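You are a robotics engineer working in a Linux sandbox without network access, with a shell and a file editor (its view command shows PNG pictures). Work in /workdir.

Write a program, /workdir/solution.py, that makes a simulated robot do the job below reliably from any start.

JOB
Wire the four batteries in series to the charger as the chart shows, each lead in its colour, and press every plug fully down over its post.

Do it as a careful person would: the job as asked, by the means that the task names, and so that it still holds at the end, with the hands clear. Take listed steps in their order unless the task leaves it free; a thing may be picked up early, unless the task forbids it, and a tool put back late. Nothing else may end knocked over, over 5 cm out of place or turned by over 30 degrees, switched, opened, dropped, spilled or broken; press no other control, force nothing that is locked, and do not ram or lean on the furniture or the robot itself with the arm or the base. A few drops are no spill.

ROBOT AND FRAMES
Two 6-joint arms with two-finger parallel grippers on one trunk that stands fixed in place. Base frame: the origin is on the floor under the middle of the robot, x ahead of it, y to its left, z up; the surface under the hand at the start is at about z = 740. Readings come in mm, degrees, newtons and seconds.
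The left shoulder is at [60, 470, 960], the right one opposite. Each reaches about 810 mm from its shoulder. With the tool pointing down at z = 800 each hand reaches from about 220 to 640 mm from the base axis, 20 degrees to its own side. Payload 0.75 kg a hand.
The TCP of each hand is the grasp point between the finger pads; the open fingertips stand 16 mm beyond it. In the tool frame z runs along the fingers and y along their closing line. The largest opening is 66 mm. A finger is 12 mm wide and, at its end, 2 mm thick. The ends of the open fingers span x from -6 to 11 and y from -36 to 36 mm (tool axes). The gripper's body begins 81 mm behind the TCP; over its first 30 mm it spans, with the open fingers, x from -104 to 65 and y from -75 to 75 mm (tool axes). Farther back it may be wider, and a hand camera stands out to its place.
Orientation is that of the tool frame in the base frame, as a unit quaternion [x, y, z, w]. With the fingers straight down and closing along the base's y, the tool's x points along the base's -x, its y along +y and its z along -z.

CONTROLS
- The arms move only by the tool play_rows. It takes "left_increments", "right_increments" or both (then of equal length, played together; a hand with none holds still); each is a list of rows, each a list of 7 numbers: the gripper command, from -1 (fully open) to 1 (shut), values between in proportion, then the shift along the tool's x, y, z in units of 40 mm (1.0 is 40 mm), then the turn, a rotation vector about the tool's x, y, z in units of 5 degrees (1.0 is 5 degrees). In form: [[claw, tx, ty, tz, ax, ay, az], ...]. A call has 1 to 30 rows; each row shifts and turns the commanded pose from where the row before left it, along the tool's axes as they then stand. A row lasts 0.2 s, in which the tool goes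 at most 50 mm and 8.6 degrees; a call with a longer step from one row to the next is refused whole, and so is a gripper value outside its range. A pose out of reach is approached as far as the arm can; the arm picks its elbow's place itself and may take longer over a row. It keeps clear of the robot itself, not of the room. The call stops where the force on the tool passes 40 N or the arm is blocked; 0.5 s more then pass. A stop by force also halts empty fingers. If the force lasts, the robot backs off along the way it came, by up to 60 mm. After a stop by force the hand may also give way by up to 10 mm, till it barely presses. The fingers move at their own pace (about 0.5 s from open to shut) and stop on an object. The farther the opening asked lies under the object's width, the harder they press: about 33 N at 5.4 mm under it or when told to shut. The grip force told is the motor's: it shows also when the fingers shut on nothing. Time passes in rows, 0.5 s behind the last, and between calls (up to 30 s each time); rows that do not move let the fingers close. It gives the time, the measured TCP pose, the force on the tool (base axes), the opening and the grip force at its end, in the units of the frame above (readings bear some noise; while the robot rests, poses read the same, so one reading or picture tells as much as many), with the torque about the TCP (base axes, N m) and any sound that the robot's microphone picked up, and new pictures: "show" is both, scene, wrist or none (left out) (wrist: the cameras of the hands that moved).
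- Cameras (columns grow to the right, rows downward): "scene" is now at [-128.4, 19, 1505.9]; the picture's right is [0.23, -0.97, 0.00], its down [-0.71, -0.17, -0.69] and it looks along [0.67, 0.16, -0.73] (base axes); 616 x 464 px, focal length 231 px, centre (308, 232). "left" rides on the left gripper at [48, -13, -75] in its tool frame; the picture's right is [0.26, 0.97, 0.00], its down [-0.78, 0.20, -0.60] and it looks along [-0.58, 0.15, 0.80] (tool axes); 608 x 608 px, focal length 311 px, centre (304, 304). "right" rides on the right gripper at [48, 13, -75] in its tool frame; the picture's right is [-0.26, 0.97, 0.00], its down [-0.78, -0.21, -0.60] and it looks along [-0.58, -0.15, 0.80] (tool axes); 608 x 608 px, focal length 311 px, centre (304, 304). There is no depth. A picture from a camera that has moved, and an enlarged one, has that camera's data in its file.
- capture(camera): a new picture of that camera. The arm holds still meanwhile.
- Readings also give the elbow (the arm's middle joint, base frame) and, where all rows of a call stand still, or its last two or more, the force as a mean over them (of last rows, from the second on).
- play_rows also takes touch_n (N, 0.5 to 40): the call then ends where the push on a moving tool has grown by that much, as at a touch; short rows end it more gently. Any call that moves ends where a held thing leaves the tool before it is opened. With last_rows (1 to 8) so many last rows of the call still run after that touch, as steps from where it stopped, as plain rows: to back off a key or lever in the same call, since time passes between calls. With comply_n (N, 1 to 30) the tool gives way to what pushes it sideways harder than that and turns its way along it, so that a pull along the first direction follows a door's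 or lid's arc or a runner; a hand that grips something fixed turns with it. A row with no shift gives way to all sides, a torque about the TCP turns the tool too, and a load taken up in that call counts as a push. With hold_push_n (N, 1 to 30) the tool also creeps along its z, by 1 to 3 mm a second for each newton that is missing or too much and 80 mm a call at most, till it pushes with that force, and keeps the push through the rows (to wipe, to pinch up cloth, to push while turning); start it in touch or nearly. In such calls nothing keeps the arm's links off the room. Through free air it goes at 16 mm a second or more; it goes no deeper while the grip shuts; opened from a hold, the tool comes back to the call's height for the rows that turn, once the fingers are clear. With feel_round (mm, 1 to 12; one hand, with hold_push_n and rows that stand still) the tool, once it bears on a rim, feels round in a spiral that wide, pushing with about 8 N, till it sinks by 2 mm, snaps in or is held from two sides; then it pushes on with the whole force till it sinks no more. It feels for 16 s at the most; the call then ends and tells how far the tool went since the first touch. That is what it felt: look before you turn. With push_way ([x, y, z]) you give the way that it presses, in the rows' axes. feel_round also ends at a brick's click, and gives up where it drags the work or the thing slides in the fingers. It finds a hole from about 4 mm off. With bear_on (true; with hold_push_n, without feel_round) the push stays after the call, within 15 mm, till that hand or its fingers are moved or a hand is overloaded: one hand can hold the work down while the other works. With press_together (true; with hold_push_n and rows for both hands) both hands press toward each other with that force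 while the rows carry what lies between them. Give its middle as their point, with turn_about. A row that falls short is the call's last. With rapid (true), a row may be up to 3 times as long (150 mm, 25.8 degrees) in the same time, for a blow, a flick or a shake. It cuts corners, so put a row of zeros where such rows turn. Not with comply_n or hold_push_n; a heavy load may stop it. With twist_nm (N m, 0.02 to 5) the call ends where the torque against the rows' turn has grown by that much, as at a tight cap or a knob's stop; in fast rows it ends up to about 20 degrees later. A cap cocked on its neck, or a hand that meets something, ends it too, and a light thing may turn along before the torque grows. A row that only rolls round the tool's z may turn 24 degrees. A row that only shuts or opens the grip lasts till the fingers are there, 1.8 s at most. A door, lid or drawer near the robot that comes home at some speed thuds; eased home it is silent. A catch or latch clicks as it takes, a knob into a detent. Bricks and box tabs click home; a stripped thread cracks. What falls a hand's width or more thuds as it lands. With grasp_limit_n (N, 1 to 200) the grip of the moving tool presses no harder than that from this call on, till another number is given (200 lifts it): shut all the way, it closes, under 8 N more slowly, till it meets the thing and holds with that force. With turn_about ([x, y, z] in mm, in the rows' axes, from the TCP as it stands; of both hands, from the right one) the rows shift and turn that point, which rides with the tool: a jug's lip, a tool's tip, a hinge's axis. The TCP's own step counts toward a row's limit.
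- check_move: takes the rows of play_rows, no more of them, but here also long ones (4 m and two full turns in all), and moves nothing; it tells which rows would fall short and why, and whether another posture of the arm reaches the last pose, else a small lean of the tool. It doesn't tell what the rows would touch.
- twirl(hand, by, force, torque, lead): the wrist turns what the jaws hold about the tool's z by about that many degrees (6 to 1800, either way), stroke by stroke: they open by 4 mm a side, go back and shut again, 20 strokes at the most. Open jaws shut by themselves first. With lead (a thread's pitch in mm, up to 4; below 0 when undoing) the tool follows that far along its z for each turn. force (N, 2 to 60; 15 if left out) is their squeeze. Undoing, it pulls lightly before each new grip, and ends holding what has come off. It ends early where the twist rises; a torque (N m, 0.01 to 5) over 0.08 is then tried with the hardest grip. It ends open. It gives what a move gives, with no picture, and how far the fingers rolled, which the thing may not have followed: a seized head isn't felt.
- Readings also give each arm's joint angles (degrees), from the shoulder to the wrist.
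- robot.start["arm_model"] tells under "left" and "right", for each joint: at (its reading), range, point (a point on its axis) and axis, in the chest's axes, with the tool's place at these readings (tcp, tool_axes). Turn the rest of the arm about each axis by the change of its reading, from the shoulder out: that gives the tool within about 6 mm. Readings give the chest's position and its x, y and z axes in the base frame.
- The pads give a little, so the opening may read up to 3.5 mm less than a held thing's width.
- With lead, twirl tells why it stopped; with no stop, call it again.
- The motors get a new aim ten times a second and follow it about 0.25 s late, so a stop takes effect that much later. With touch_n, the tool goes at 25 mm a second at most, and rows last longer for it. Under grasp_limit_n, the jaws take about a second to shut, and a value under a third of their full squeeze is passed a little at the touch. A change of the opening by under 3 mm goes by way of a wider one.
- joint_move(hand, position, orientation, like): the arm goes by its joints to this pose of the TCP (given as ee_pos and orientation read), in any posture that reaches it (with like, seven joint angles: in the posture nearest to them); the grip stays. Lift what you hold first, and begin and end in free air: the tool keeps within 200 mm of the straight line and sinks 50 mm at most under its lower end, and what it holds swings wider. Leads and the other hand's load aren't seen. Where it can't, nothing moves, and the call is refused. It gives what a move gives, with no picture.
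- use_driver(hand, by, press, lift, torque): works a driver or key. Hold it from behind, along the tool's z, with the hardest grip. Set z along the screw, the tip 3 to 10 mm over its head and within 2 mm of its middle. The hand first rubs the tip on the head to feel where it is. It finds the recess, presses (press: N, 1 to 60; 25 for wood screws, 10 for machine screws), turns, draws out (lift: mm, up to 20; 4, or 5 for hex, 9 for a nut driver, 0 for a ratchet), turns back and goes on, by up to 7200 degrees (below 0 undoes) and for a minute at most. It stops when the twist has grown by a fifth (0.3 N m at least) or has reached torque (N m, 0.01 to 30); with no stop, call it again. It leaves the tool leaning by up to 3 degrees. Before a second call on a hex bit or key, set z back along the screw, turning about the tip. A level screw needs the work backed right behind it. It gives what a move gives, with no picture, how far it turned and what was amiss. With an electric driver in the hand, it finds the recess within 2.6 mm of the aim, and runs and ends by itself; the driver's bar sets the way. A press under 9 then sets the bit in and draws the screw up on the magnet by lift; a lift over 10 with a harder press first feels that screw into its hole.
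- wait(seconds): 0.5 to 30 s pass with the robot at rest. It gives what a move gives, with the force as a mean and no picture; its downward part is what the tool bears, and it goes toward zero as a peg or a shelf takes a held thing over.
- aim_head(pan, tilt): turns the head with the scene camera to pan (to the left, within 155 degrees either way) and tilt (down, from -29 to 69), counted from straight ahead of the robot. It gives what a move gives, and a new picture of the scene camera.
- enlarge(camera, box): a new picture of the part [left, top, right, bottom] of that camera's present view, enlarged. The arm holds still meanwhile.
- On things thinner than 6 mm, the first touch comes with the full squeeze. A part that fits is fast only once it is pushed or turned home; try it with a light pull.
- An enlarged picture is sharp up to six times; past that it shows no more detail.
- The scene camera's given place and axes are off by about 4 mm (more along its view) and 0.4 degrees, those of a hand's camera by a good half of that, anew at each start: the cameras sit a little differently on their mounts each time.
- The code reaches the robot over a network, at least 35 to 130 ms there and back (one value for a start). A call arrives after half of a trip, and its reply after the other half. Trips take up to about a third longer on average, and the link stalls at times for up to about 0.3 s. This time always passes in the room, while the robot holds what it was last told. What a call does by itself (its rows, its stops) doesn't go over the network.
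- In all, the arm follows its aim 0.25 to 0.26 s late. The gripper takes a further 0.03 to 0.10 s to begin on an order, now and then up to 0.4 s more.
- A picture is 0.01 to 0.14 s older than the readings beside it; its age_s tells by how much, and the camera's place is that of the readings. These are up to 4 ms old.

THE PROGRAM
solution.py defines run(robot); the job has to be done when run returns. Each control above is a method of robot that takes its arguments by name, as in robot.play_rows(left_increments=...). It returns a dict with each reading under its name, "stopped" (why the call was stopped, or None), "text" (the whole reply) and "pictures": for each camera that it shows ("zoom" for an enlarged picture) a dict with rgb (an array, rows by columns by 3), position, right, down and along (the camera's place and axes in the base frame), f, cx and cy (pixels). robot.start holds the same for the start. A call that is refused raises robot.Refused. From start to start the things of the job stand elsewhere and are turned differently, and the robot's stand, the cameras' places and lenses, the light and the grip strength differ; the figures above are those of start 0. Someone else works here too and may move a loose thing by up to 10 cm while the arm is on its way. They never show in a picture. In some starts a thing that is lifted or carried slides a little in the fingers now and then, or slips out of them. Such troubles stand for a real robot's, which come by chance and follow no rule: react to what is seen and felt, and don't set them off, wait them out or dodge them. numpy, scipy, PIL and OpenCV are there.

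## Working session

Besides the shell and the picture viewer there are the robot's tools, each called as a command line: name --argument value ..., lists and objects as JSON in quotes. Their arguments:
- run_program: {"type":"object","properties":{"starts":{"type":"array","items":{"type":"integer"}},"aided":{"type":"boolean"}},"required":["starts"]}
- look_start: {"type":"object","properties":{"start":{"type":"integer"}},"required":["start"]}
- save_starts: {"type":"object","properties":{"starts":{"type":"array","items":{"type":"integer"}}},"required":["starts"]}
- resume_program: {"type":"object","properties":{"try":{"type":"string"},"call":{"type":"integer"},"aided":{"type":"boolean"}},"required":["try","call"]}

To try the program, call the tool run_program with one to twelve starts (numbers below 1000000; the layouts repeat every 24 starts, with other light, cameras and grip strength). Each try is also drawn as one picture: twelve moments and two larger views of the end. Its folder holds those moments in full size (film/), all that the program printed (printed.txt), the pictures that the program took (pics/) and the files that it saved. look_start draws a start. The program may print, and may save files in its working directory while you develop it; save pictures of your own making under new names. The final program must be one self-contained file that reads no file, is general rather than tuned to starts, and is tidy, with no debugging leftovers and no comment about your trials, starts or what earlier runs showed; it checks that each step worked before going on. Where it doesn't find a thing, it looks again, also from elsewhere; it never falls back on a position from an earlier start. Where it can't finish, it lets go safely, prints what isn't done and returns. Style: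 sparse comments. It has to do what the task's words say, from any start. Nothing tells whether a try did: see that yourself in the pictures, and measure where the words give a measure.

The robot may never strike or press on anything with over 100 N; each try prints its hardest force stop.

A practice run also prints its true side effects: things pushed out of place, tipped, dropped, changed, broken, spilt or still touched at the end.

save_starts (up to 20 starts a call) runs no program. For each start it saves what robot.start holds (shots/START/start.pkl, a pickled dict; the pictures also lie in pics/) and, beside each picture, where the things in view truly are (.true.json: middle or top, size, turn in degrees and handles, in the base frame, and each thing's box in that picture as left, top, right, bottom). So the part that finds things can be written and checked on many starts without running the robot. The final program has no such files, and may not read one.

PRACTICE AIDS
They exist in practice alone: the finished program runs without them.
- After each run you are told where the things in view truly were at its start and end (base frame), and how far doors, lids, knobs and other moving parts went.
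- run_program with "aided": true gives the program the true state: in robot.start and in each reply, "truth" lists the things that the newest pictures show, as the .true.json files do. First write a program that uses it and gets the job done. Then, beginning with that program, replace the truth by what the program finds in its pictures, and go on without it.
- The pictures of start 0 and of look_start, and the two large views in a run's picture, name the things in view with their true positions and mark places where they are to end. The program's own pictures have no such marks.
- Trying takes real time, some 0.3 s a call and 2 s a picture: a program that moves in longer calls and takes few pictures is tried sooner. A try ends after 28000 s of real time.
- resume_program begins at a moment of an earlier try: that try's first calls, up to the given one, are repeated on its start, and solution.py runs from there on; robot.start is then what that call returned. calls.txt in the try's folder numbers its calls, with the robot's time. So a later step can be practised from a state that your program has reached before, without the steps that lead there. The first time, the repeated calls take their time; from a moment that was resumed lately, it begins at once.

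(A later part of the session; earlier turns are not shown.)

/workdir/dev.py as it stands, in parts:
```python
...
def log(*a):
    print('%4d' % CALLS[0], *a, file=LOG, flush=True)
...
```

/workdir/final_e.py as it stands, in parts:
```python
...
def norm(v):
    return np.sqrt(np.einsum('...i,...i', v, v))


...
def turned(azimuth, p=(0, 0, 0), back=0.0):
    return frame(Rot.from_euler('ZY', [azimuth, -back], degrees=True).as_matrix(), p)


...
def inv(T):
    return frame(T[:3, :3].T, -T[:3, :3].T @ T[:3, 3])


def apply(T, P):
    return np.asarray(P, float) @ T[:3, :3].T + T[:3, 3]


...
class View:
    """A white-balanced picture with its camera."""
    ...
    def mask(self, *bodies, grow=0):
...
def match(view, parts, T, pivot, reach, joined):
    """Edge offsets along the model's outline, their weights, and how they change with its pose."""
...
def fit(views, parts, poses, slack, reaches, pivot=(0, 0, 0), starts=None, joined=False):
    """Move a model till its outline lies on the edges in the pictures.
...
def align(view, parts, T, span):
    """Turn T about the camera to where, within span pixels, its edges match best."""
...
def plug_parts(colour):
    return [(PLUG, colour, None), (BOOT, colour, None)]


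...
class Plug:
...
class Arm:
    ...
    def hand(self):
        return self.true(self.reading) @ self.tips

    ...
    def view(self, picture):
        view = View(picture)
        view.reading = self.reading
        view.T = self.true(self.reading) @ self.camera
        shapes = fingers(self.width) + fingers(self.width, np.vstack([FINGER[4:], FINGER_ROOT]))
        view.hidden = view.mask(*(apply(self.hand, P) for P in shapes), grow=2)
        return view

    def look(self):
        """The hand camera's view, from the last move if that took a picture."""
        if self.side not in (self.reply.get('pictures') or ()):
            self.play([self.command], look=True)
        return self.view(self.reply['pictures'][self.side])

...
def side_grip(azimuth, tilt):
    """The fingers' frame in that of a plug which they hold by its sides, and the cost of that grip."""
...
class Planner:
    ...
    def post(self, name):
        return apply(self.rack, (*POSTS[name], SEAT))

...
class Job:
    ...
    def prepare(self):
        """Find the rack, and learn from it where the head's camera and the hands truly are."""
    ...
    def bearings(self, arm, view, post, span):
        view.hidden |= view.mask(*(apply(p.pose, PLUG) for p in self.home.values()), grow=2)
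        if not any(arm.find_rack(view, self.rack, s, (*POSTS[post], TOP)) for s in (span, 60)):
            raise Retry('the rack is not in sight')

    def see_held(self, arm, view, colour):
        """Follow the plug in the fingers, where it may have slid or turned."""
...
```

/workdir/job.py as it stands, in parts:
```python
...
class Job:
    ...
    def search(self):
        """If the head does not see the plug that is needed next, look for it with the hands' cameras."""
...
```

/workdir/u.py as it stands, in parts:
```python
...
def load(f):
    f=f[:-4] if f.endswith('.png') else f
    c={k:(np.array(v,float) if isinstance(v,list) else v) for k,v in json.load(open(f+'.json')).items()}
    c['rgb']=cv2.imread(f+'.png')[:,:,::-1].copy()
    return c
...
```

```bash
cd /workdir && cat > ml.py <<'E'
import sys,re
f,a,N=sys.argv[1],int(sys.argv[2]),int(sys.argv[3])
out=[];row=''
for l in open('runs/'+f+'/log.txt'):
    t=l.split()
    if not t or not t[0].isdigit() or int(t[0])<a: continue
    if t[1]=='held': row=t[0]+' held '+' '.join(t[2:])
    if t[1]=='adapt': print('   adapt',t[2:])
    if t[1]=='CAL': row+=' q'+re.sub(r'\s+',' ',re.search(r'\[.*?\]',l).group(0)).replace('.','')
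    if t[1]=='foot':
        print(row,' '.join(t[1:])); N-=1
        if not N: break
E
python3 ml.py 055_start2424 292 18; echo; python3 ml.py 053_start1001 333 18; echo; python3 ml.py 053_start1013 291 16; echo;  python3 ml.py 049_start2012 106 16; echo; python3 ml.py 055_start2441 344 16
```

```text
   adapt ['0', '1.0']
299 held [ 8.6 0.2 18.5] [-43. 0.5 -37.9] 0.71 q[ 28 59 41 45 52 -64] foot [-9.1 4. 58.9] lean [ 2. -0.2] F [-17.2 -7.8 -1.1]
300 held [ 8.6 0.2 18.5] [-43.1 0.5 -37.8] 0.67 q[ 28 60 45 47 46 -67] foot [-1.2 -1.1 30.9] lean [0.3 0.3] F [-0.5 -0.1 2.5]
301 held [ 8.7 0.3 18.2] [-43.7 0.2 -37.1] 0.68 q[ 28 61 44 47 46 -68] foot [-0.8 0.1 25.3] lean [0.2 1.1] F [-13. -5.5 1.7]
302 held [ 8.8 0.4 17.6] [-43. 0.2 -37.9] 0.64 q[ 28 62 45 51 46 -72] foot [-0.4 1.7 21.6] lean [-0.4 -1.6] F [-0.1 0.9 3.6]
303 held [ 8.6 0.3 18.5] [-43.7 1.1 -37. ] 0.73 q[ 28 62 44 49 45 -70] foot [-0.6 3.5 14.4] lean [-0.6 0.7] F [-14. -8.5 6. ]
304 held [ 8.6 0.3 18.4] [-43.7 0.4 -37.1] 0.71 q[ 28 62 43 48 47 -69] foot [-0.8 0.1 23.2] lean [1. 0.4] F [ 0.9 1.5 -5.7]
305 held [ 8.7 0.3 18.2] [-43.2 0.4 -37.7] 0.62 q[ 28 62 44 50 47 -71] foot [ 0.1 -0.5 24.1] lean [-0. -0.9] F [16.4 9. -3.4]
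306 held [ 8.8 0.4 17.7] [-43. 1.9 -37.9] 0.72 q[ 27 70 30 47 59 -72] foot [-0.2 -0.2 13.9] lean [-1.2 0.6] F [-16.7 -7.1 0.3]
307 held [ 9.2 0.4 17.7] [-46.5 0.9 -33.4] 0.64 q[ 27 65 40 49 50 -70] foot [-0.5 -1.1 11.8] lean [1.9 5.1] F [13.9 4.9 0.5]
308 held [ 9.2 0.2 17.9] [-46.4 -0.3 -33.7] 0.70 q[ 27 61 47 57 47 -78] foot [-0.3 -0.8 27. ] lean [ 1.2 -0.3] F [16. 8.2 -3.8]
309 held [ 9.2 0.3 17.6] [-46.8 -0.5 -33.1] 0.71 q[ 27 60 49 58 43 -79] foot [-1.9 1. 23.6] lean [0.4 0.6] F [14.4 8. -4. ]
310 held [ 9.3 0.3 17.6] [-46.6 -0.5 -33.4] 0.69 q[ 28 60 51 60 41 -82] foot [-1. 1.6 18.2] lean [-0.3 -0.3] F [14.6 7.1 -4.2]
311 held [ 9.1 0.2 17.9] [-46.7 -0.3 -33.2] 0.73 q[ 28 60 52 62 40 -82] foot [-0.3 2.3 13.8] lean [-0.4 -0.5] F [-1.3 -1.5 7.8]
312 held [ 9.1 0.1 18.1] [-46.4 0. -33.7] 0.70 q[ 27 60 49 58 43 -79] foot [ 0.6 -0.5 23.6] lean [ 0.3 -0.2] F [-0.7 1.7 -6.4]
313 held [ 9.1 0.1 18.2] [-46.4 -0.2 -33.6] 0.65 q[ 27 61 47 57 45 -78] foot [ 1.2 0.7 22.1] lean [0.6 0.2] F [-13.5 -5.1 1.8]
314 held [ 9.1 0.2 18. ] [-46.6 -0.3 -33.3] 0.71 q[ 27 61 48 58 43 -80] foot [ 2. 1.3 16.3] lean [-0. 0.4] F [11.2 6.8 -3.7]
315 held [ 9.3 0.2 18.1] [-49.1 -1. -29.6] 0.72 q[ 27 62 48 60 42 -80] foot [ 2.4 2.7 13.7] lean [1.9 3.6] F [-2.9 -1.1 8.8]
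316 held [ 9.3 0.2 17.2] [-48.8 -0.1 -30.1] 0.76 q[ 27 58 56 68 39 -89] foot [ 0.7 -2.4 29.7] lean [-1.1 0.2] F [13.9 7.2 -4.1]

   adapt ['0', '0.7']
341 held [10.4 -0.1 19.4] [-44.5 0.2 -36. ] 0.72 q[-20 60 39 -47 68 83] foot [-1.5 -2.5 66.9] lean [-1.9 -1.6] F [-14.1 4.6 0. ]
342 held [10.7 -0.4 18.3] [-45.1 -0. -35.3] 0.67 q[-19 73 21 -48 81 85] foot [-0.8 1. 27.9] lean [ 0.7 -2. ] F [-19.2 6.1 0.3]
   adapt ['8', '1.2']
343 held [10.6 -0.2 18.7] [-45.6 0. -34.8] 0.74 q[-19 67 36 -52 70 90] foot [ 0. -0.2 17.4] lean [-0.1 -0.2] F [20.2 -6. -3.3]
344 held [10.6 -0.3 18.7] [-45.7 -0.4 -34.6] 0.73 q[-19 67 36 -52 70 90] foot [ 0.1 -0.1 18.2] lean [-0.7 -0.3] F [20.6 -6.1 -3.6]
345 held [10.6 -0.2 18.8] [-45.5 0.3 -34.8] 0.79 q[-18 70 32 -53 73 89] foot [ 0.3 -0.3 12.8] lean [1.2 1.1] F [-18. 6.7 4.6]
346 held [10.7 -0.2 18.9] [-45.6 -0.6 -34.7] 0.75 q[-19 66 36 -51 72 88] foot [-1.9 1.1 27. ] lean [ 0.4 -1.1] F [14.8 -4.3 -4.6]
347 held [10.8 -0.3 18.5] [-46.4 -0.4 -33.6] 0.75 q[-18 68 35 -52 72 89] foot [-2. 0.5 22.1] lean [ 0.4 -1. ] F [-10.6 3.1 1.5]
348 held [10.7 -0.2 18.7] [-46.2 0.3 -34. ] 0.72 q[-18 70 31 -53 74 90] foot [-0. -0.3 16.5] lean [0.5 0.6] F [-17.4 4.9 1.1]
349 held [10.8 -0.4 18.4] [-46.9 -0.3 -32.9] 0.77 q[-18 67 37 -54 69 91] foot [ 0.9 -0. 13.3] lean [-0.6 -0.9] F [17.2 -4.8 0. ]
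350 held [10.7 -0.2 18.8] [-46. -0.5 -34.1] 0.70 q[-18 69 32 -53 74 88] foot [-0.3 -2.5 29.2] lean [0.5 0.6] F [-17.9 6.1 -0.8]
351 held [10.8 -0.2 18.8] [-46. -0.6 -34.2] 0.76 q[-18 69 32 -52 74 89] foot [ 1.6 1.4 26.5] lean [ 0.2 -0.5] F [-6.1 2.4 -1.5]
352 held [10.7 -0.3 18.6] [-46.6 0.1 -33.3] 0.72 q[-18 69 34 -53 72 91] foot [ 1. 2.4 16.7] lean [-0.3 -0.8] F [17.6 -4.8 -2.1]
353 held [10.7 -0.3 18.9] [-46. -0.7 -34.1] 0.75 q[-18 68 33 -53 73 89] foot [ 2.3 -0.5 24.4] lean [0.2 0.8] F [-0.1 -1. -4.8]
354 held [10.7 -0.2 18.9] [-45.9 -0.6 -34.3] 0.76 q[-18 70 30 -52 75 88] foot [ 2.1 -1.4 23.3] lean [0.4 0.2] F [-18.3 7. 0.2]
355 held [10.8 -0.4 18.3] [-46.9 -0.1 -32.9] 0.74 q[-18 70 30 -52 74 89] foot [ 3.2 0.9 20.7] lean [-0.2 -1.7] F [21.3 -6.2 -3.1]
356 held [10.8 -0.4 18.3] [-47.1 -0.4 -32.6] 0.73 q[-18 70 32 -55 73 92] foot [ 5.4 -1. 15. ] lean [-1.1 0.1] F [ 6. -0.9 6.1]
357 held [10.7 -0.2 18.9] [-45.9 -0.6 -34.2] 0.73 q[-18 68 35 -55 73 91] foot [-2.5 -1.9 28.3] lean [0.1 1.8] F [19.7 -5.7 -3.8]
358 held [10.8 -0.2 18.8] [-46.2 -0.7 -33.9] 0.75 q[-18 67 35 -53 72 90] foot [-0.4 -0.4 27.2] lean [-0.2 -0.6] F [-3.8 2. -4.3]

   adapt ['0', '0.3']
300 held [ 8.9 -0.3 17.2] [-44.3 0.4 -36.3] 0.62 q[-27 64 32 -47 57 68] foot [ 0.5 8.6 60.1] lean [ 0.2 -1.5] F [-15.5 7.8 -1.3]
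301 held [ 9. -0.5 17. ] [-43.7 -1.1 -37.1] 0.66 q[-28 66 36 -51 52 72] foot [-3. 2.9 17.1] lean [-1.6 1. ] F [ 4.6 -2.1 0. ]
302 held [ 9. -0.5 17.1] [-44.4 -0.9 -36.2] 0.69 q[-29 66 36 -47 50 64] foot [-2.5 0.8 14.2] lean [ 1.8 -1. ] F [ 9.9 -5.5 -4.6]
303 held [ 9. -0.4 17. ] [-43.7 -0.2 -37. ] 0.67 q[-29 64 40 -49 45 66] foot [ 0.5 -1. 22. ] lean [ 0.2 -0.1] F [16.8 -8.6 -3.3]
304 held [ 8.9 -0.4 17.2] [-43.4 -0.5 -37.4] 0.70 q[-29 65 41 -51 45 69] foot [ 0.5 -1.2 13.6] lean [-1.8 1.9] F [-4.6 3.4 4.9]
305 held [ 9. -0.4 17. ] [-44.3 0.1 -36.4] 0.69 q[-29 65 37 -45 48 61] foot [ 0.3 -0.2 27.9] lean [ 2.4 -2.1] F [-4. 1.2 -3. ]
306 held [ 9.2 -0.6 16.2] [-44.4 0.4 -36.2] 0.65 q[-29 63 42 -51 44 69] foot [-0.1 0.5 22.6] lean [ 0.5 -0.7] F [16.5 -8.9 -3.6]
307 held [ 9.1 -0.5 16.7] [-44. -0.1 -36.8] 0.66 q[-29 62 45 -53 41 70] foot [ 0.7 -0.6 18.3] lean [-0.8 1. ] F [16.1 -8.6 -4.1]
308 held [ 8.9 -0.4 16.9] [-43.6 0. -37.1] 0.64 q[-29 64 41 -52 44 70] foot [-0.3 -3.4 14.4] lean [-1.1 2.1] F [-14.3 7.6 6.2]
309 held [ 9.1 -0.5 16.7] [-44.3 0.2 -36.3] 0.67 q[-30 62 41 -45 44 61] foot [ 1.2 -0.6 34.8] lean [ 0.3 -1.9] F [13. -6.1 -4. ]
310 held [ 9.1 -0.4 16.8] [-43.9 0.1 -36.8] 0.70 q[-29 63 43 -51 43 67] foot [-0.1 -0.8 20.2] lean [0.3 0.1] F [ 1.1 -0.9 3.4]
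311 held [ 9.2 -0.5 16.3] [-44.5 0.4 -36.1] 0.65 q[-29 64 41 -51 45 69] foot [-0.1 -1.3 20. ] lean [ 0.3 -0.3] F [-12.9 7.2 1. ]
312 held [ 9. -0.4 17. ] [-43.9 -0.2 -36.8] 0.70 q[-29 63 45 -54 41 71] foot [ 1. -1.4 12.9] lean [-1.1 2.1] F [11.2 -4.4 1. ]
313 held [ 9.1 -0.5 16.6] [-44.3 0. -36.4] 0.71 q[-29 63 41 -47 45 62] foot [ 1.4 1.3 27. ] lean [ 1. -1.7] F [ 0.4 -0.1 -5.2]
314 held [ 9.1 -0.4 16.4] [-44.3 0.5 -36.3] 0.65 q[-29 64 41 -50 45 67] foot [ 1.9 0.5 23. ] lean [ 0.5 -0.4] F [-6.6 2.1 1.6]
315 held [ 9.1 -0.4 16.7] [-44.1 -0.1 -36.6] 0.65 q[-29 64 43 -52 42 69] foot [ 0.9 -1.4 15.3] lean [-0.5 1.4] F [14.6 -7.2 -4.4]

   adapt ['0', '0.5']
113 held [ 9.9 0.4 19. ] [-42.9 1.1 -37.9] 0.70 q[ 16 65 29 49 79 -83] foot [ 2.3 -6.8 61.6] lean [1.3 1.1] F [-15.3 -3.7 -0.2]
114 held [10. 0.4 18.6] [-43.8 0.9 -36.9] 0.73 q[ 15 67 32 50 77 -89] foot [ 4.5 -7.6 27.3] lean [0.1 1.8] F [2.4 0.8 2.7]
115 held [10. 0.5 17.9] [-42.6 1.3 -38.3] 0.66 q[ 15 67 36 52 74 -92] foot [ 3. -6.7 15. ] lean [ 0.2 -1.6] F [21.3 4.5 -2.8]
116 held [ 9.9 0.3 18.8] [-43.8 0.7 -37. ] 0.76 q[ 15 67 34 50 75 -89] foot [ 5.4 -7.9 18.9] lean [0.5 1.7] F [-16.9 -4.6 -0.6]
117 held [10. 0.3 18.4] [-43.8 0.5 -37. ] 0.73 q[ 15 66 36 52 75 -91] foot [-1.7 -5.6 24.6] lean [1. 0.3] F [21.4 4.5 -3.6]
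118 held [10. 0.4 18.4] [-44. 0.6 -36.7] 0.75 q[ 16 65 38 53 73 -92] foot [-1.1 -0.1 20.7] lean [0.2 0.3] F [21.2 5.5 -3.4]
119 held [ 9.9 0.3 18.6] [-43.8 0.6 -36.9] 0.76 q[ 16 66 38 53 72 -93] foot [ 0.6 0.9 15.5] lean [-0.5 -0.4] F [3.1 0.4 3.4]
120 held [10. 0.4 18.4] [-44.2 0.8 -36.5] 0.76 q[ 16 66 37 53 72 -93] foot [ 2.1 1.4 15.3] lean [-0.8 -0. ] F [-14.7 -3.9 6.1]
121 held [10. 0.4 18.6] [-43.6 1.1 -37.2] 0.75 q[ 16 66 36 53 74 -90] foot [ 0.2 2.7 29.7] lean [ 0.5 -0.6] F [ 3.7 1.7 -5.6]
122 held [10. 0.4 18.6] [-43.8 0.8 -36.9] 0.78 q[ 16 65 38 52 73 -92] foot [-1.1 0.3 26.3] lean [-0.1 0.2] F [19.9 5.1 -2.3]
123 held [ 9.9 0.3 18.5] [-43.5 0.3 -37.3] 0.75 q[ 16 66 37 53 73 -92] foot [-2.3 0.9 15. ] lean [ 1. -0.6] F [-13.9 -4.8 2.2]
124 held [10. 0.4 18.4] [-44.1 0.6 -36.6] 0.77 q[ 16 66 37 53 72 -92] foot [ 0. 1.8 14.9] lean [0.2 0.3] F [-0.9 -1.6 10.4]
125 held [10.1 0.6 17.9] [-43. 1.3 -37.8] 0.68 q[ 16 65 37 53 73 -91] foot [ 1.8 2.5 32.2] lean [-0.4 -1.4] F [14.8 3.8 -4.2]
126 held [10.1 0.5 17.8] [-43.2 1.1 -37.7] 0.70 q[ 16 66 36 51 73 -90] foot [ 0.8 0.3 24.3] lean [-0.2 -0.1] F [-12.7 -3.3 1. ]
127 held [10. 0.3 18.6] [-44. 0.6 -36.7] 0.78 q[ 16 66 36 51 73 -90] foot [ 0.4 0.4 16.9] lean [0.9 1.5] F [-15.7 -5.2 0.3]
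128 held [10.1 0.5 18.1] [-44.3 0.9 -36.3] 0.66 q[ 16 67 37 54 72 -93] foot [ 3.4 2.5 14.8] lean [-0.7 -0.4] F [ 1.9 -1.5 9.4]

   adapt ['-8', '1.0']
351 held [ 8.3 -0.4 19. ] [-44.4 0.6 -36.2] 0.74 q[-19 62 34 -47 73 84] foot [-1.7 0.5 67.8] lean [-0.8 -1.4] F [-17. 6.2 -1.1]
352 held [ 8.6 -0.6 18.3] [-43.9 0.2 -36.8] 0.65 q[-19 66 36 -50 71 88] foot [-3.5 -0.7 25.3] lean [ 0.5 -0.1] F [-15.5 4.8 0.1]
353 held [ 8.5 -0.6 18.6] [-44.9 -0.2 -35.6] 0.70 q[-19 67 35 -50 70 88] foot [ 4.4 -1. 26.4] lean [-0.9 -2. ] F [-11.6 4.5 0.8]
354 held [ 8.5 -0.5 18.6] [-44.8 0.3 -35.7] 0.72 q[-19 66 37 -53 70 91] foot [-0.3 -4.1 19.9] lean [ 0.3 -1.3] F [11. -3.9 0.4]
355 held [ 8.5 -0.6 18.5] [-44.8 0.1 -35.8] 0.67 q[-18 65 40 -54 69 92] foot [-1.5 -0.1 20.1] lean [ 1.3 -1.1] F [19. -5.4 -3. ]
356 held [ 8.4 -0.5 18.8] [-44.4 -0.2 -36.2] 0.70 q[-18 63 44 -56 66 95] foot [-0.8 1.7 26.1] lean [-2.3 1.6] F [16.1 -5. -3.8]
357 held [ 8.5 -0.5 18.6] [-44.3 0.3 -36.3] 0.67 q[-18 68 35 -53 72 90] foot [-2.6 -1.7 22.2] lean [0.8 0.3] F [-17. 5.7 1. ]
358 held [ 8.5 -0.5 18.8] [-44.2 -0.3 -36.5] 0.72 q[-18 66 38 -53 70 89] foot [ 0.1 -0.9 28.1] lean [0.1 0.4] F [18.9 -6.7 -3.7]
359 held [ 8.4 -0.4 19. ] [-43.6 -0. -37.2] 0.70 q[-18 67 35 -52 72 90] foot [-1. -1.9 24.4] lean [0.9 1.2] F [-16.5 4.6 -0.1]
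360 held [ 8.5 -0.6 18.5] [-44.2 0.4 -36.5] 0.66 q[-18 67 35 -51 72 90] foot [ 1. -0.3 20.1] lean [ 0.2 -1.2] F [-5.8 2.1 1.7]
361 held [ 8.5 -0.4 18.8] [-45.5 0.4 -34.8] 0.75 q[-18 65 41 -54 66 93] foot [ 1.7 -1.9 11.7] lean [ 1.1 -3.9] F [14.4 -3.3 0.4]
362 held [ 8.4 -0.3 19.2] [-44.7 0.7 -35.9] 0.71 q[-17 63 45 -59 66 98] foot [ 2.7 -0.1 26. ] lean [-0.3 0.3] F [16.1 -6.1 -4.3]
363 held [ 8.4 -0.4 19.1] [-44.9 0.2 -35.6] 0.70 q[-17 64 44 -58 67 97] foot [ 1.9 -0. 25. ] lean [-0.4 0.2] F [-14. 4.2 1. ]
364 held [ 8.5 -0.5 18.7] [-45.3 0.3 -35.1] 0.66 q[-17 66 40 -57 69 97] foot [ 1.6 2. 18.7] lean [-0.6 0.4] F [-15.7 4.5 1.3]
365 held [ 8.6 -0.5 18.5] [-46.2 0.5 -33.9] 0.67 q[-17 67 39 -58 68 96] foot [ 5.8 2.4 16.2] lean [-1.9 -0.5] F [-15.6 7.3 5.6]
366 held [ 8.4 -0.3 19.1] [-45.4 0.4 -35. ] 0.69 q[-18 64 43 -59 67 95] foot [-0.5 -3.9 25.9] lean [1.4 1.3] F [18.5 -4.4 -4.6]
```

```bash
cd /workdir && grep -n "def sight" -A12 job.py; cat > t72.py <<'E'
import glob,re,numpy as np,cv2
from scipy.spatial.transform import Rotation as Rot
np.set_printoptions(precision=2,suppress=True,linewidth=200)
def vecs(l): return [np.array([float(x) for x in m.split()]) for m in re.findall(r'\[([-\d. ]+)\]',l)]
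M=[]
for f in sorted(glob.glob('runs/04[4-9]*/log.txt')+glob.glob('runs/05*/log.txt')):
    cur=None
    for l in open(f):
        t=l.split()
        if len(t)<2: continue
        if t[1] in('PLAN','survey'):
            if cur and cur['f']: M.append(cur)
            cur=None
            m=re.search(r'PLAN (\w+) (\w+) .*-> (charger .|\d .) boot.*grip az (\S+) tilt (\S+)',l)
            if m: cur=dict(side=m.group(1),col=m.group(2),post=m.group(3),az=int(m.group(4)),tilt=int(m.group(5)),f=[],ok=False,run=f)
        elif cur is None: continue
        elif t[1]=='held': held=vecs(l)
        elif t[1]=='CAL': q=vecs(l)[0]
        elif t[1]=='sink': cur['ok']=True
        elif t[1]=='foot':
            v=vecs(l)
            R=Rot.from_euler('ZY',[q[0],q[1]+q[2]],degrees=True).as_matrix()@Rot.from_euler('ZYZ',q[3:],degrees=True).as_matrix()
            d=R@(held[0]-np.array([48,-13 if cur['side']=='left' else 13,-75])); el=np.degrees(np.arctan2(-d[2],np.hypot(d[0],d[1]))); d=d[:2]/np.linalg.norm(d[:2]); e=np.array([-d[1],d[0]])*(1 if cur['side']=='right' else -1)
            cur['f'].append([v[0][:2]@d,v[0][:2]@e,v[0][2],v[2][2],el,held[0][2]])
import pickle; pickle.dump(M,open('mounts.pkl','wb'))
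for lo,hi in((-60,24),(25,35),(36,45),(46,70)):
  for col in('black','yellow','red'):
    S=np.array([m['f'][-1] for m in M if m['ok'] and lo<=m['tilt']<=hi and m['col']==col])
    if len(S): print(lo,hi,col,len(S),'in: mean',S.mean(0),'sd',S.std(0))
im=np.full((600,1500,3),255,np.uint8)
for k,(lo,hi) in enumerate(((-60,35),(36,70))):
    for m in M:
        if lo<=m['tilt']<=hi:
            for i,p in enumerate(m['f']):
                if p[2]<17.5 and (p[3]>3.5 or p[2]<13):
                    c=(0,160,0) if p[2]<11.5 else (0,160,255) if p[2]<13.2 else (0,0,255)
                    cv2.circle(im,(int(350+750*k+p[0]*40),int(300-p[1]*40)),4,c,-1)
    cv2.circle(im,(350+750*k,300),100,(0,0,0),1); cv2.drawMarker(im,(350+750*k,300),(0,0,0))
cv2.imwrite('viz/a.png',im)
E
python3 t72.py
```

```text
154:    def sight(self, plan, span=0):
155-        """The held plug in the frame of its seat, as the hand's camera sees the two."""
156-        arm = plan.arm
157-        view = arm.look()
158-        self.see_held(arm, view, plan.plug.colour)
159-        self.bearings(arm, view, plan.post, span)
160-        D = inv(frame(p=plan.goal[:3, 3])) @ arm.hand @ arm.held  #dev
161-        log('  foot', apply(D, (0, 0, -15)) + [0, 0, 15], 'lean', D[:2, 2] * 57.3, 'F', arm.force)
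162-        return inv(frame(p=plan.goal[:3, 3])) @ arm.hand @ arm.held
163-
164-    # ------------------------------------------------------------ choosing
165-
166-    def above(self, plug):
-60 24 yellow 4 in: mean [-0.2  -0.11 10.07  3.4  42.37  7.85] sd [0.22 0.08 0.6  2.12 1.99 1.37]
-60 24 red 2 in: mean [-0.23  0.15 10.5   5.55 43.11  4.  ] sd [0.14 0.04 0.2  0.75 0.49 3.1 ]
25 35 black 44 in: mean [ 0.24 -0.06  9.24  4.94 37.73  9.57] sd [0.46 0.19 1.02 1.32 3.16 3.68]
25 35 yellow 82 in: mean [-0.21  0.    9.49  4.63 34.04 10.7 ] sd [0.51 0.33 1.17 1.99 4.91 3.83]
25 35 red 36 in: mean [ 0.14  0.1   9.26  5.92 37.9   7.41] sd [0.76 0.2  0.98 1.93 4.66 3.1 ]
36 45 yellow 39 in: mean [-0.34  0.05  9.09  4.12 23.66 12.54] sd [0.5  0.17 1.32 2.61 4.14 2.99]
46 70 black 44 in: mean [ 0.44  0.    9.35  5.24 15.07 16.13] sd [0.74 0.25 0.85 0.94 5.64 2.33]
46 70 yellow 117 in: mean [-0.26  0.2   9.71  3.74 14.   16.12] sd [0.81 0.25 1.19 2.73 4.53 2.54]
46 70 red 37 in: mean [-0.71  0.2   9.27  2.36 14.8  17.36] sd [0.88 0.23 1.45 2.77 3.27 1.85]
```

View /workdir/viz/a.png

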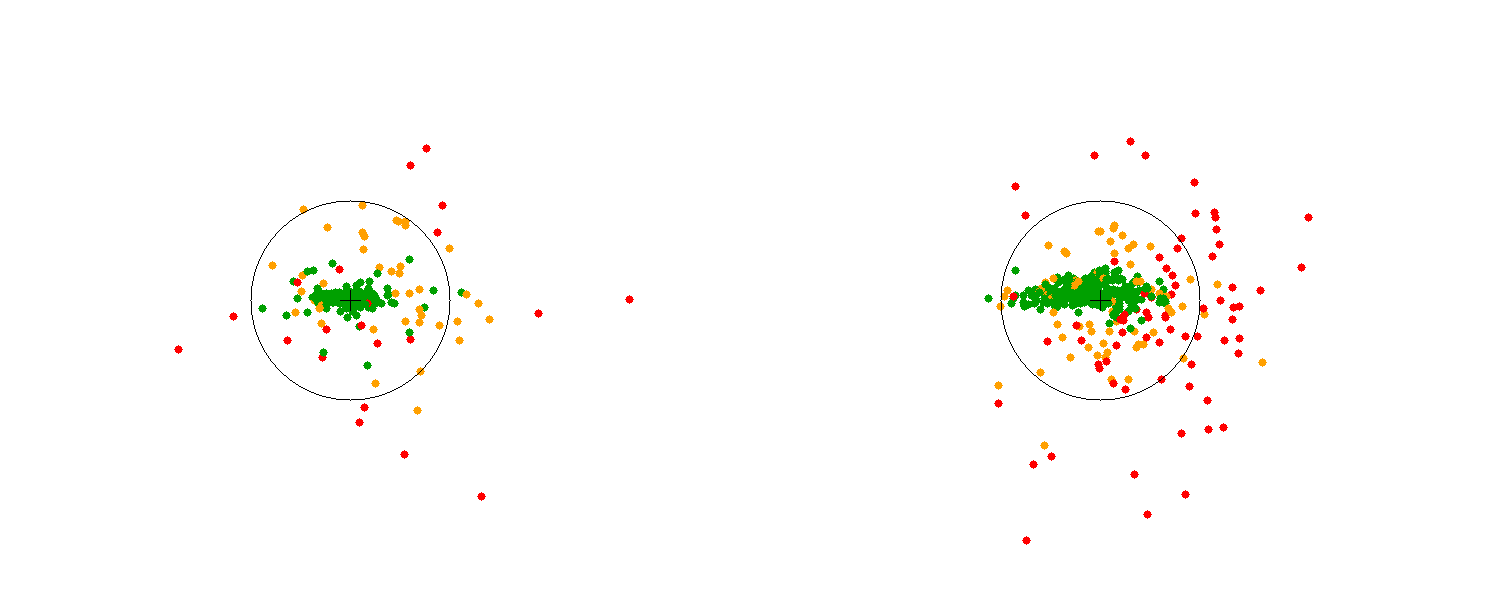

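save_starts --starts '[3015]'

```text
shots/3015: start.pkl, pics/000_scene.true.json, pics/000_right.true.json, pics/000_left.true.json
```

```bash
cd /workdir && cat mk.sh ed.py; for f in vis model see kin arm plan job; do cp $f.py ${f}_v10.py; done; grep -n "trail" arm.py job.py; grep -n "def posed" -B3 -A16 arm.py; grep -n "def again" -A14 plan.py; grep -n "presses\|stubborn" *.py | grep -v "_v[0-9]\|final_\|solution\|^t[0-9]"; python3 - <<'E'
import glob,re,collections
for f in sorted(glob.glob('runs/04[4-9]*/log.txt')+glob.glob('runs/05*/log.txt')):
    P=collections.defaultdict(list); n=collections.Counter()
    for l in open(f):
        m=re.search(r'proud (charger .|\d .) (\S+)',l)
        if m: P[m.group(1)].append(m.group(2))
        m=re.search(r'PLAN \w+ \w+ p\[.* 8[45]\d\.?\d* *\] .*-> (charger .|\d .) boot (\S+) lay (\S+)',l)
        if m: P[m.group(1)].append('<%s %s>'%(m.group(2),m.group(3)))
    for k,v in P.items():
        if any(x[0]=='<' and not re.match(r'<-?\d+ -?\d+>',x) for x in v): print(f[5:18],k,' '.join(v))
E
```

```text
cat vis.py dev.py model.py see.py kin.py arm.py plan.py job.py > solution.py
def sub(f, a, b, n=1):
    s = open(f).read()
    assert s.count(a) >= 1, (f, a)
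    assert n != 1 or s.count(a) == 1, (f, a, s.count(a))
    open(f, 'w').write(s.replace(a, b))
def cut(f, a, b, new):
    s = open(f).read()
    i = s.index(a); j = s.index(b, i) if b else len(s)
    open(f, 'w').write(s[:i] + new + s[j:])
arm.py:43:        # How far each joint trails its command when falling and when rising; learnt on the way.
arm.py:48:        self.trail = []  # the way that it has been carried
arm.py:163:            self.trail += goals
arm.py:255:            high = [T for T in self.trail if T[2, 3] > TABLE + SEAT + 25]
arm.py:256:            self.move(shifted(self.hand, UP * 25), *high[::-1], *self.trail[1::-1])
job.py:318:        arm.trail, arm.free_lag = [arm.hand], arm.lag.copy()
job.py:422:            arm.trail = []
job.py:455:                if plan.arm.trail and norm(pose[:3, 3] - self.planner.post(post)) < 5:
196-
197-    def sweep(self, start, goal, track=None):
198-        """Poses along a track from start to goal, with the wrist turning evenly so that it meets no limit."""
199:        def posed(q):
200-            return self.local @ self.modelled(q, self.error) @ self.tips
201-
202-        q0, q1 = self.joints(start), self.joints(goal)
203-        n = int(max(abs(q1 - q0).max() / 6, gap(start, goal)[0] / 35)) + 2
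204-        free, stiff = [0, 1, 2, 4], np.diag([0.05, 0.05, 0.3, 0.6])
205-        poses = []
206-        for t in np.arange(1, n) / n:
207-            target = track(t) if track else between(start, goal, t)[:3, 3]
208-            even = q0 + (q1 - q0) * t
209-            q = even.copy()
210-            for _ in range(3):
211-                here = posed(q)[:3, 3]
212-                J = np.column_stack([posed(q + d)[:3, 3] - here for d in np.eye(6)[free]])
213-                q[free] += np.linalg.solve(J.T @ J + stiff, J.T @ (target - here) - stiff @ (q - even)[free])
214-                q[[2, 4]] = np.clip(q[[2, 4]], np.minimum(even[[2, 4]], (28, 22)), np.maximum(even[[2, 4]], (150, 117)))
215-            poses.append(self.within_reach(posed(q)))
370:    def again(self, plug, turning):
371-        """Press a plug on a post once more, or put it on afresh, turning its boot toward the lead's other end."""
372-        now = abs(wrap(AROUND - yaw(plug.pose))).argmin()
373-        astray = abs(wrap(AROUND - heading(self.post(OTHER_END[plug.post]) - plug.at)))[:, None]
374-        plans = []
375-        for arm in self.arms:
376-            cost, winding = self.put(arm, plug.post)
377-            cost = GRIP_COST + self.blame(arm, GRIPS) + cost[now] + cost + astray / 10
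378-            cost[abs(winding - winding[now]) > (55 if turning else 5)] = np.inf
379-            a, g = np.unravel_index(cost.argmin(), cost.shape)
380-            plans.append(Plan(cost[a, g], arm, plug, GRIPS[g], plug.pose @ turned(AROUND[a] - AROUND[now]), plug.post))
381-        return cheapest(plans)
382-
383-    def fallen(self, plug, spot, side):
384-        """Cost of taking a lead to its post by the easier end, were it laid from spot with its plugs on one side."""
dev.py:41:    for p in state[0].plugs + list(state[0].home.values()): p.__dict__.setdefault('presses', 1)
e7.py:2:sub('job.py', '''np.clip(plug.presses - 2, 1, 4)
e7.py:4:''', '''np.clip(plug.presses - 2, 1, 4)
exp_042.py:324:    for p in state[0].plugs + list(state[0].home.values()): p.__dict__.setdefault('presses', 1)
exp_042.py:557:        self.presses = 0
exp_042.py:1474:                plug.firm &= plug.presses > 1 or proud < np.median(others or [proud]) + 1.1
exp_042.py:1758:            plug.pose, plug.proud, plug.presses = turned(yaw(seen), plug.at), None, plug.presses + 1
job.py:67:            plug.firm &= heights[post] < usual + 0.85 * np.clip(plug.presses - 2, 1, 4)
job.py:243:                return self.planner.again(plug, plug.stubborn and OTHER_END[plug.post] in self.home)
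job.py:388:        plug.presses += 1
job.py:428:        if again and not plug.stubborn:
job.py:434:            plug.presses = 0
ok_038.py:324:    for p in state[0].plugs + list(state[0].home.values()): p.__dict__.setdefault('presses', 1)
ok_038.py:557:        self.presses = 0
ok_038.py:1474:                plug.firm &= plug.presses > 1 or proud < np.median(others or [proud]) + 1.1
ok_038.py:1758:            plug.pose, plug.proud, plug.presses = turned(yaw(seen), plug.at), None, plug.presses + 1
ok_043.py:324:    for p in state[0].plugs + list(state[0].home.values()): p.__dict__.setdefault('presses', 1)
ok_043.py:557:        self.presses = 0
ok_043.py:1484:            if heights[post] > plug.proud + 1.2 or heights[post] > usual + 1.1 and plug.presses < 2:
ok_043.py:1791:            plug.pose, plug.proud, plug.presses = turned(yaw(seen), plug.at), None, plug.presses + 1
ok_048.py:324:    for p in state[0].plugs + list(state[0].home.values()): p.__dict__.setdefault('presses', 1)
ok_048.py:557:        self.presses = 0
ok_048.py:1480:            plug.firm &= heights[post] < usual + min(0.4 + 0.8 * plug.presses, 3.5)
ok_048.py:1806:            plug.pose, plug.presses = turned(yaw(seen), plug.at), plug.presses + 1
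ok_048.py:1824:        if again and plug.presses not in (2, 3):  # one that pressing has not helped is put on afresh
see.py:173:        self.presses = 0
see.py:190:    def stubborn(self):
see.py:192:        return not self.firm and self.presses > 0 and self.presses % 2 == 0
```

```bash
cd /workdir && cat > t73.py <<'E'
import sys,glob,json,numpy as np,pickle,cv2
import final_e as S
np.set_printoptions(precision=1,suppress=True,linewidth=200)
d='runs/059_start3015/pics/'
def pic(n,c):
    j=json.load(open(d+'%03d_%s.json'%(n,c))); j['rgb']=cv2.imread(d+'%03d_%s.png'%(n,c))[:,:,::-1]; return j
class R:
    start=pickle.load(open('shots/3015/start.pkl','rb')); k=4
    def aim_head(s,**k): return {'pictures':{'scene':pic(4,'scene')}}
    def enlarge(s,**k): s.k+=1; return {'pictures':{'zoom':pic(s.k,'zoom')}}
for masked in (0,1):
    job=S.Job(R()); job.prepare(); arm=job.arms[1]
    def feed(n):
        p=pic(n,'right'); T=S.View(p).T@S.inv(arm.camera)
        arm.reply={'right_orientation':S.Rot.from_matrix(T[:3,:3]).as_quat(),'right_ee_pos':T[:3,3],'right_width':21.,'pictures':{'right':p}}
    for n in (20,21,23,35,60,62,77):
        feed(n)
        try: job.bearings(arm,arm.look(),'4 -',45)
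        except S.Retry: print('no',n)
    job.home['4 -']=S.Plug('black',S.turned(100,job.planner.post('4 -')),'4 -')
    feed(101)
    best=[]
    for az in (90,270):
        arm.held=S.inv(S.side_grip(az,50)[0]); v=arm.look()
        (T,),((h,m),)=S.fit([v],S.plug_parts('black'),[arm.hand@arm.held],(5,15),(12,8,5,3,2,2),starts=[S.align(v,S.plug_parts('black'),arm.hand@arm.held,40)],joined=True)
        best.append((h/m,az,S.inv(arm.hand)@T))
    print([b[:2] for b in best]); arm.held=max(best,key=lambda b:b[0])[2]; print(arm.held[:3,3],arm.held[:3,2]*57.3)
    for n in range(104,132):
        if not glob.glob(d+'%03d_right.png'%n): continue
        feed(n); view=arm.look()
        if masked: view.hidden|=view.mask(*(S.apply(p.pose,S.PLUG) for p in job.home.values()),grow=2)
        job.see_held(arm,view,'black')
        try: job.bearings(arm,view,'charger -',45 if n==104 else 25)
        except S.Retry: print('no rack')
        print(n,arm.held[:3,3],arm.held[:3,2]*57.3,'foot',S.apply(arm.hand@arm.held,(0,0,-15))-job.planner.post('charger -')+[0,0,15])
E
python3 t73.py; python3 - <<'E'
import glob,re,collections,numpy as np
V=[]
for f in sorted(glob.glob('/workdir/runs/04[7-9]*/log.txt')+glob.glob('/workdir/runs/05*/log.txt')):
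    P=collections.defaultdict(dict)
    for l in open(f):
        m=re.search(r'proud (charger .|\d .) (\S+)',l)
        if m: P[int(l.split()[0])][m.group(1)]=float(m.group(2))
    H=collections.defaultdict(list)
    for c,h in P.items():
        u=np.median(list(h.values())+[-1.2]*2)
        for k in h: H[k].append(round(h[k]-u,1))
    for k,v in H.items():
        V.append(max(v))
        if max(v)>0.65: print(f[14:27],k,[float(x) for x in v])
print(len(V))
E
```

```text
[(np.float64(0.7377811379820293), 90), (np.float64(0.5486817137431366), 270)]
[ 7.2 -0.4 19.9] [-44.8   1.6 -35.7]
104 [ 7.2 -0.4 19.9] [-44.8   1.6 -35.7] foot [-5.5  5.6 64. ]
105 [ 6.9 -0.6 22.3] [-48.2   1.3 -30.9] foot [-1.4  3.3 31.3]
106 [ 6.9 -0.6 22.3] [-48.2   1.3 -30.9] foot [-3.9  0.8 16.3]
107 [ 6.9 -0.6 22.3] [-48.2   1.3 -30.9] foot [-0.8 -1.5 20.8]
108 [ 6.9 -0.6 22.3] [-48.2   1.3 -30.9] foot [ 4.4 -4.3 14.7]
109 [ 6.9 -0.6 22.3] [-48.2   1.3 -30.9] foot [-5.5  7.6 22.7]
111 [ 6.9 -0.6 22.3] [-48.2   1.3 -30.9] foot [-0.6  1.  24.2]
112 [ 6.9 -0.6 22.3] [-48.2   1.3 -30.9] foot [ 0.6 -4.7 18.1]
113 [ 6.9 -0.6 22.3] [-48.2   1.3 -30.9] foot [-1.   4.  32.1]
114 [ 6.9 -0.6 22.3] [-48.2   1.3 -30.9] foot [-0.3 -2.2 21.6]
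115 [ 6.9 -0.6 22.3] [-48.2   1.3 -30.9] foot [-0.7 -0.9 16.4]
116 [ 6.9 -0.6 22.3] [-48.2   1.3 -30.9] foot [ 0.8  0.3 13.1]
117 [ 6.9 -0.6 22.3] [-48.2   1.3 -30.9] foot [ 1.3  4.  29.9]
118 [ 6.9 -0.6 22.3] [-48.2   1.3 -30.9] foot [ 2.6  1.  24.4]
120 [ 6.9 -0.6 22.3] [-48.2   1.3 -30.9] foot [ 4.2 -5.2 15.8]
121 [ 6.9 -0.6 22.3] [-48.2   1.3 -30.9] foot [-2.3  4.7 30.7]
122 [ 7.1 -0.4 21.6] [-48.7   0.9 -30.1] foot [-2.6 -3.9 24.5]
123 [ 7.1 -0.4 21.6] [-48.7   0.9 -30.1] foot [-0.9 -3.1 16.4]
124 [ 7.1 -0.4 21.6] [-48.7   0.9 -30.1] foot [-2.1  8.3 28.7]
125 [ 7.1 -0.4 21.6] [-48.7   0.9 -30.1] foot [-0.9  2.7 23.1]
126 [ 7.1 -0.4 21.6] [-48.7   0.9 -30.1] foot [ 1.3  3.  17.6]
127 [ 7.1 -0.4 21.6] [-48.7   0.9 -30.1] foot [ 5.8 -8.4  9.1]
129 [ 7.1 -0.4 21.6] [-48.7   0.9 -30.1] foot [-5.4  2.5 26.2]
130 [ 7.  -0.3 21.5] [-48.7   0.  -30.2] foot [-1.4 -1.8 25.4]
131 [ 7.  -0.3 21.5] [-48.7   0.  -30.2] foot [-0.7 -0.8 19.4]
[(np.float64(0.7377811379820293), 90), (np.float64(0.5486817137431366), 270)]
[ 7.2 -0.4 19.9] [-44.8   1.6 -35.7]
104 [ 7.2 -0.4 19.9] [-44.8   1.6 -35.7] foot [-5.5  5.6 64. ]
105 [ 6.9 -0.6 22.3] [-48.2   1.3 -30.9] foot [-1.4  3.3 31.3]
106 [ 6.9 -0.6 22.3] [-48.2   1.3 -30.9] foot [-3.9  0.8 16.3]
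107 [ 6.9 -0.6 22.3] [-48.2   1.3 -30.9] foot [-0.8 -1.5 20.8]
108 [ 6.9 -0.6 22.3] [-48.2   1.3 -30.9] foot [ 4.4 -4.3 14.7]
109 [ 6.9 -0.6 22.3] [-48.2   1.3 -30.9] foot [-5.5  7.6 22.7]
111 [ 6.9 -0.6 22.3] [-48.2   1.3 -30.9] foot [-0.6  1.  24.2]
112 [ 6.9 -0.6 22.3] [-48.2   1.3 -30.9] foot [ 0.6 -4.7 18.1]
113 [ 6.9 -0.6 22.3] [-48.2   1.3 -30.9] foot [-1.   4.  32.1]
114 [ 6.8 -0.6 22.3] [-48.5   0.9 -30.5] foot [-0.4 -2.3 21.6]
115 [ 6.8 -0.6 22.3] [-48.5   0.9 -30.5] foot [-0.7 -0.9 16.4]
116 [ 6.8 -0.6 22.3] [-48.5   0.9 -30.5] foot [ 0.8  0.1 13. ]
117 [ 6.8 -0.6 22.3] [-48.5   0.9 -30.5] foot [ 1.3  3.9 29.9]
118 [ 7.  -0.6 22. ] [-48.7   0.6 -30.2] foot [ 2.6  0.5 24.5]
120 [ 7.  -0.6 22. ] [-48.7   0.6 -30.2] foot [ 4.3 -5.9 15.9]
121 [ 7.  -0.6 22. ] [-48.7   0.6 -30.2] foot [-2.2  4.1 30.8]
122 [ 6.9 -0.6 22.2] [-48.5   0.7 -30.5] foot [-2.7 -3.2 24.3]
123 [ 6.9 -0.6 22.2] [-48.5   0.7 -30.5] foot [-1.1 -2.3 16.2]
124 [ 6.9 -0.6 22.2] [-48.5   0.7 -30.5] foot [-2.3  9.1 28.6]
125 [ 6.9 -0.6 22.2] [-48.4   0.6 -30.6] foot [-1.1  3.5 22.9]
126 [ 6.9 -0.6 22.2] [-48.4   0.6 -30.6] foot [ 1.1  3.7 17.4]
127 [ 6.9 -0.6 22.2] [-48.4   0.6 -30.6] foot [ 5.6 -7.7  8.9]
129 [ 6.9 -0.6 22.2] [-48.4   0.6 -30.6] foot [-5.6  3.3 26. ]
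130 [ 7.  -0.4 21.7] [-48.5   0.  -30.4] foot [-1.4 -1.5 25.4]
131 [ 7.  -0.4 21.7] [-48.5   0.1 -30.5] foot [-0.4 -4.7 17.7]
048_start40/l charger - [2.0, 2.0, 0.5, 0.6, 0.6, 0.5, 0.5, 0.5, 0.5, 0.6]
048_start42/l 3 - [0.2, 0.3, 0.2, 0.7, 0.6, 0.7, 0.7, 0.7, 0.5, 0.5, 0.5, 0.5, 0.5]
049_start2022 4 - [2.2, 1.1, 1.1, 1.2, 1.2, 1.1, 1.1, 1.1, 1.1, 1.1]
052_start1001 charger + [-0.2, 5.4, -0.1, 0.1, 3.3, 3.7, 4.0, 4.1]
054_start2405 2 - [1.2, 1.0, -0.2, -0.2, -0.2, -0.2, -0.2, -0.2, -0.2, -0.2, -0.2, -0.2, -0.2, -0.2]
055_start2424 3 - [0.0, -0.1, -0.1, -0.1, -0.1, 0.0, 0.0, 0.8, 0.6, 0.6, 0.6, 0.6, 0.6, 0.6, 0.6]
056_start2477 charger - [2.7, 2.8, 3.1, 2.5, -0.1, -0.1, -0.1, -0.2, -0.2, -0.2, -0.2, -0.1, -0.2]
370
```

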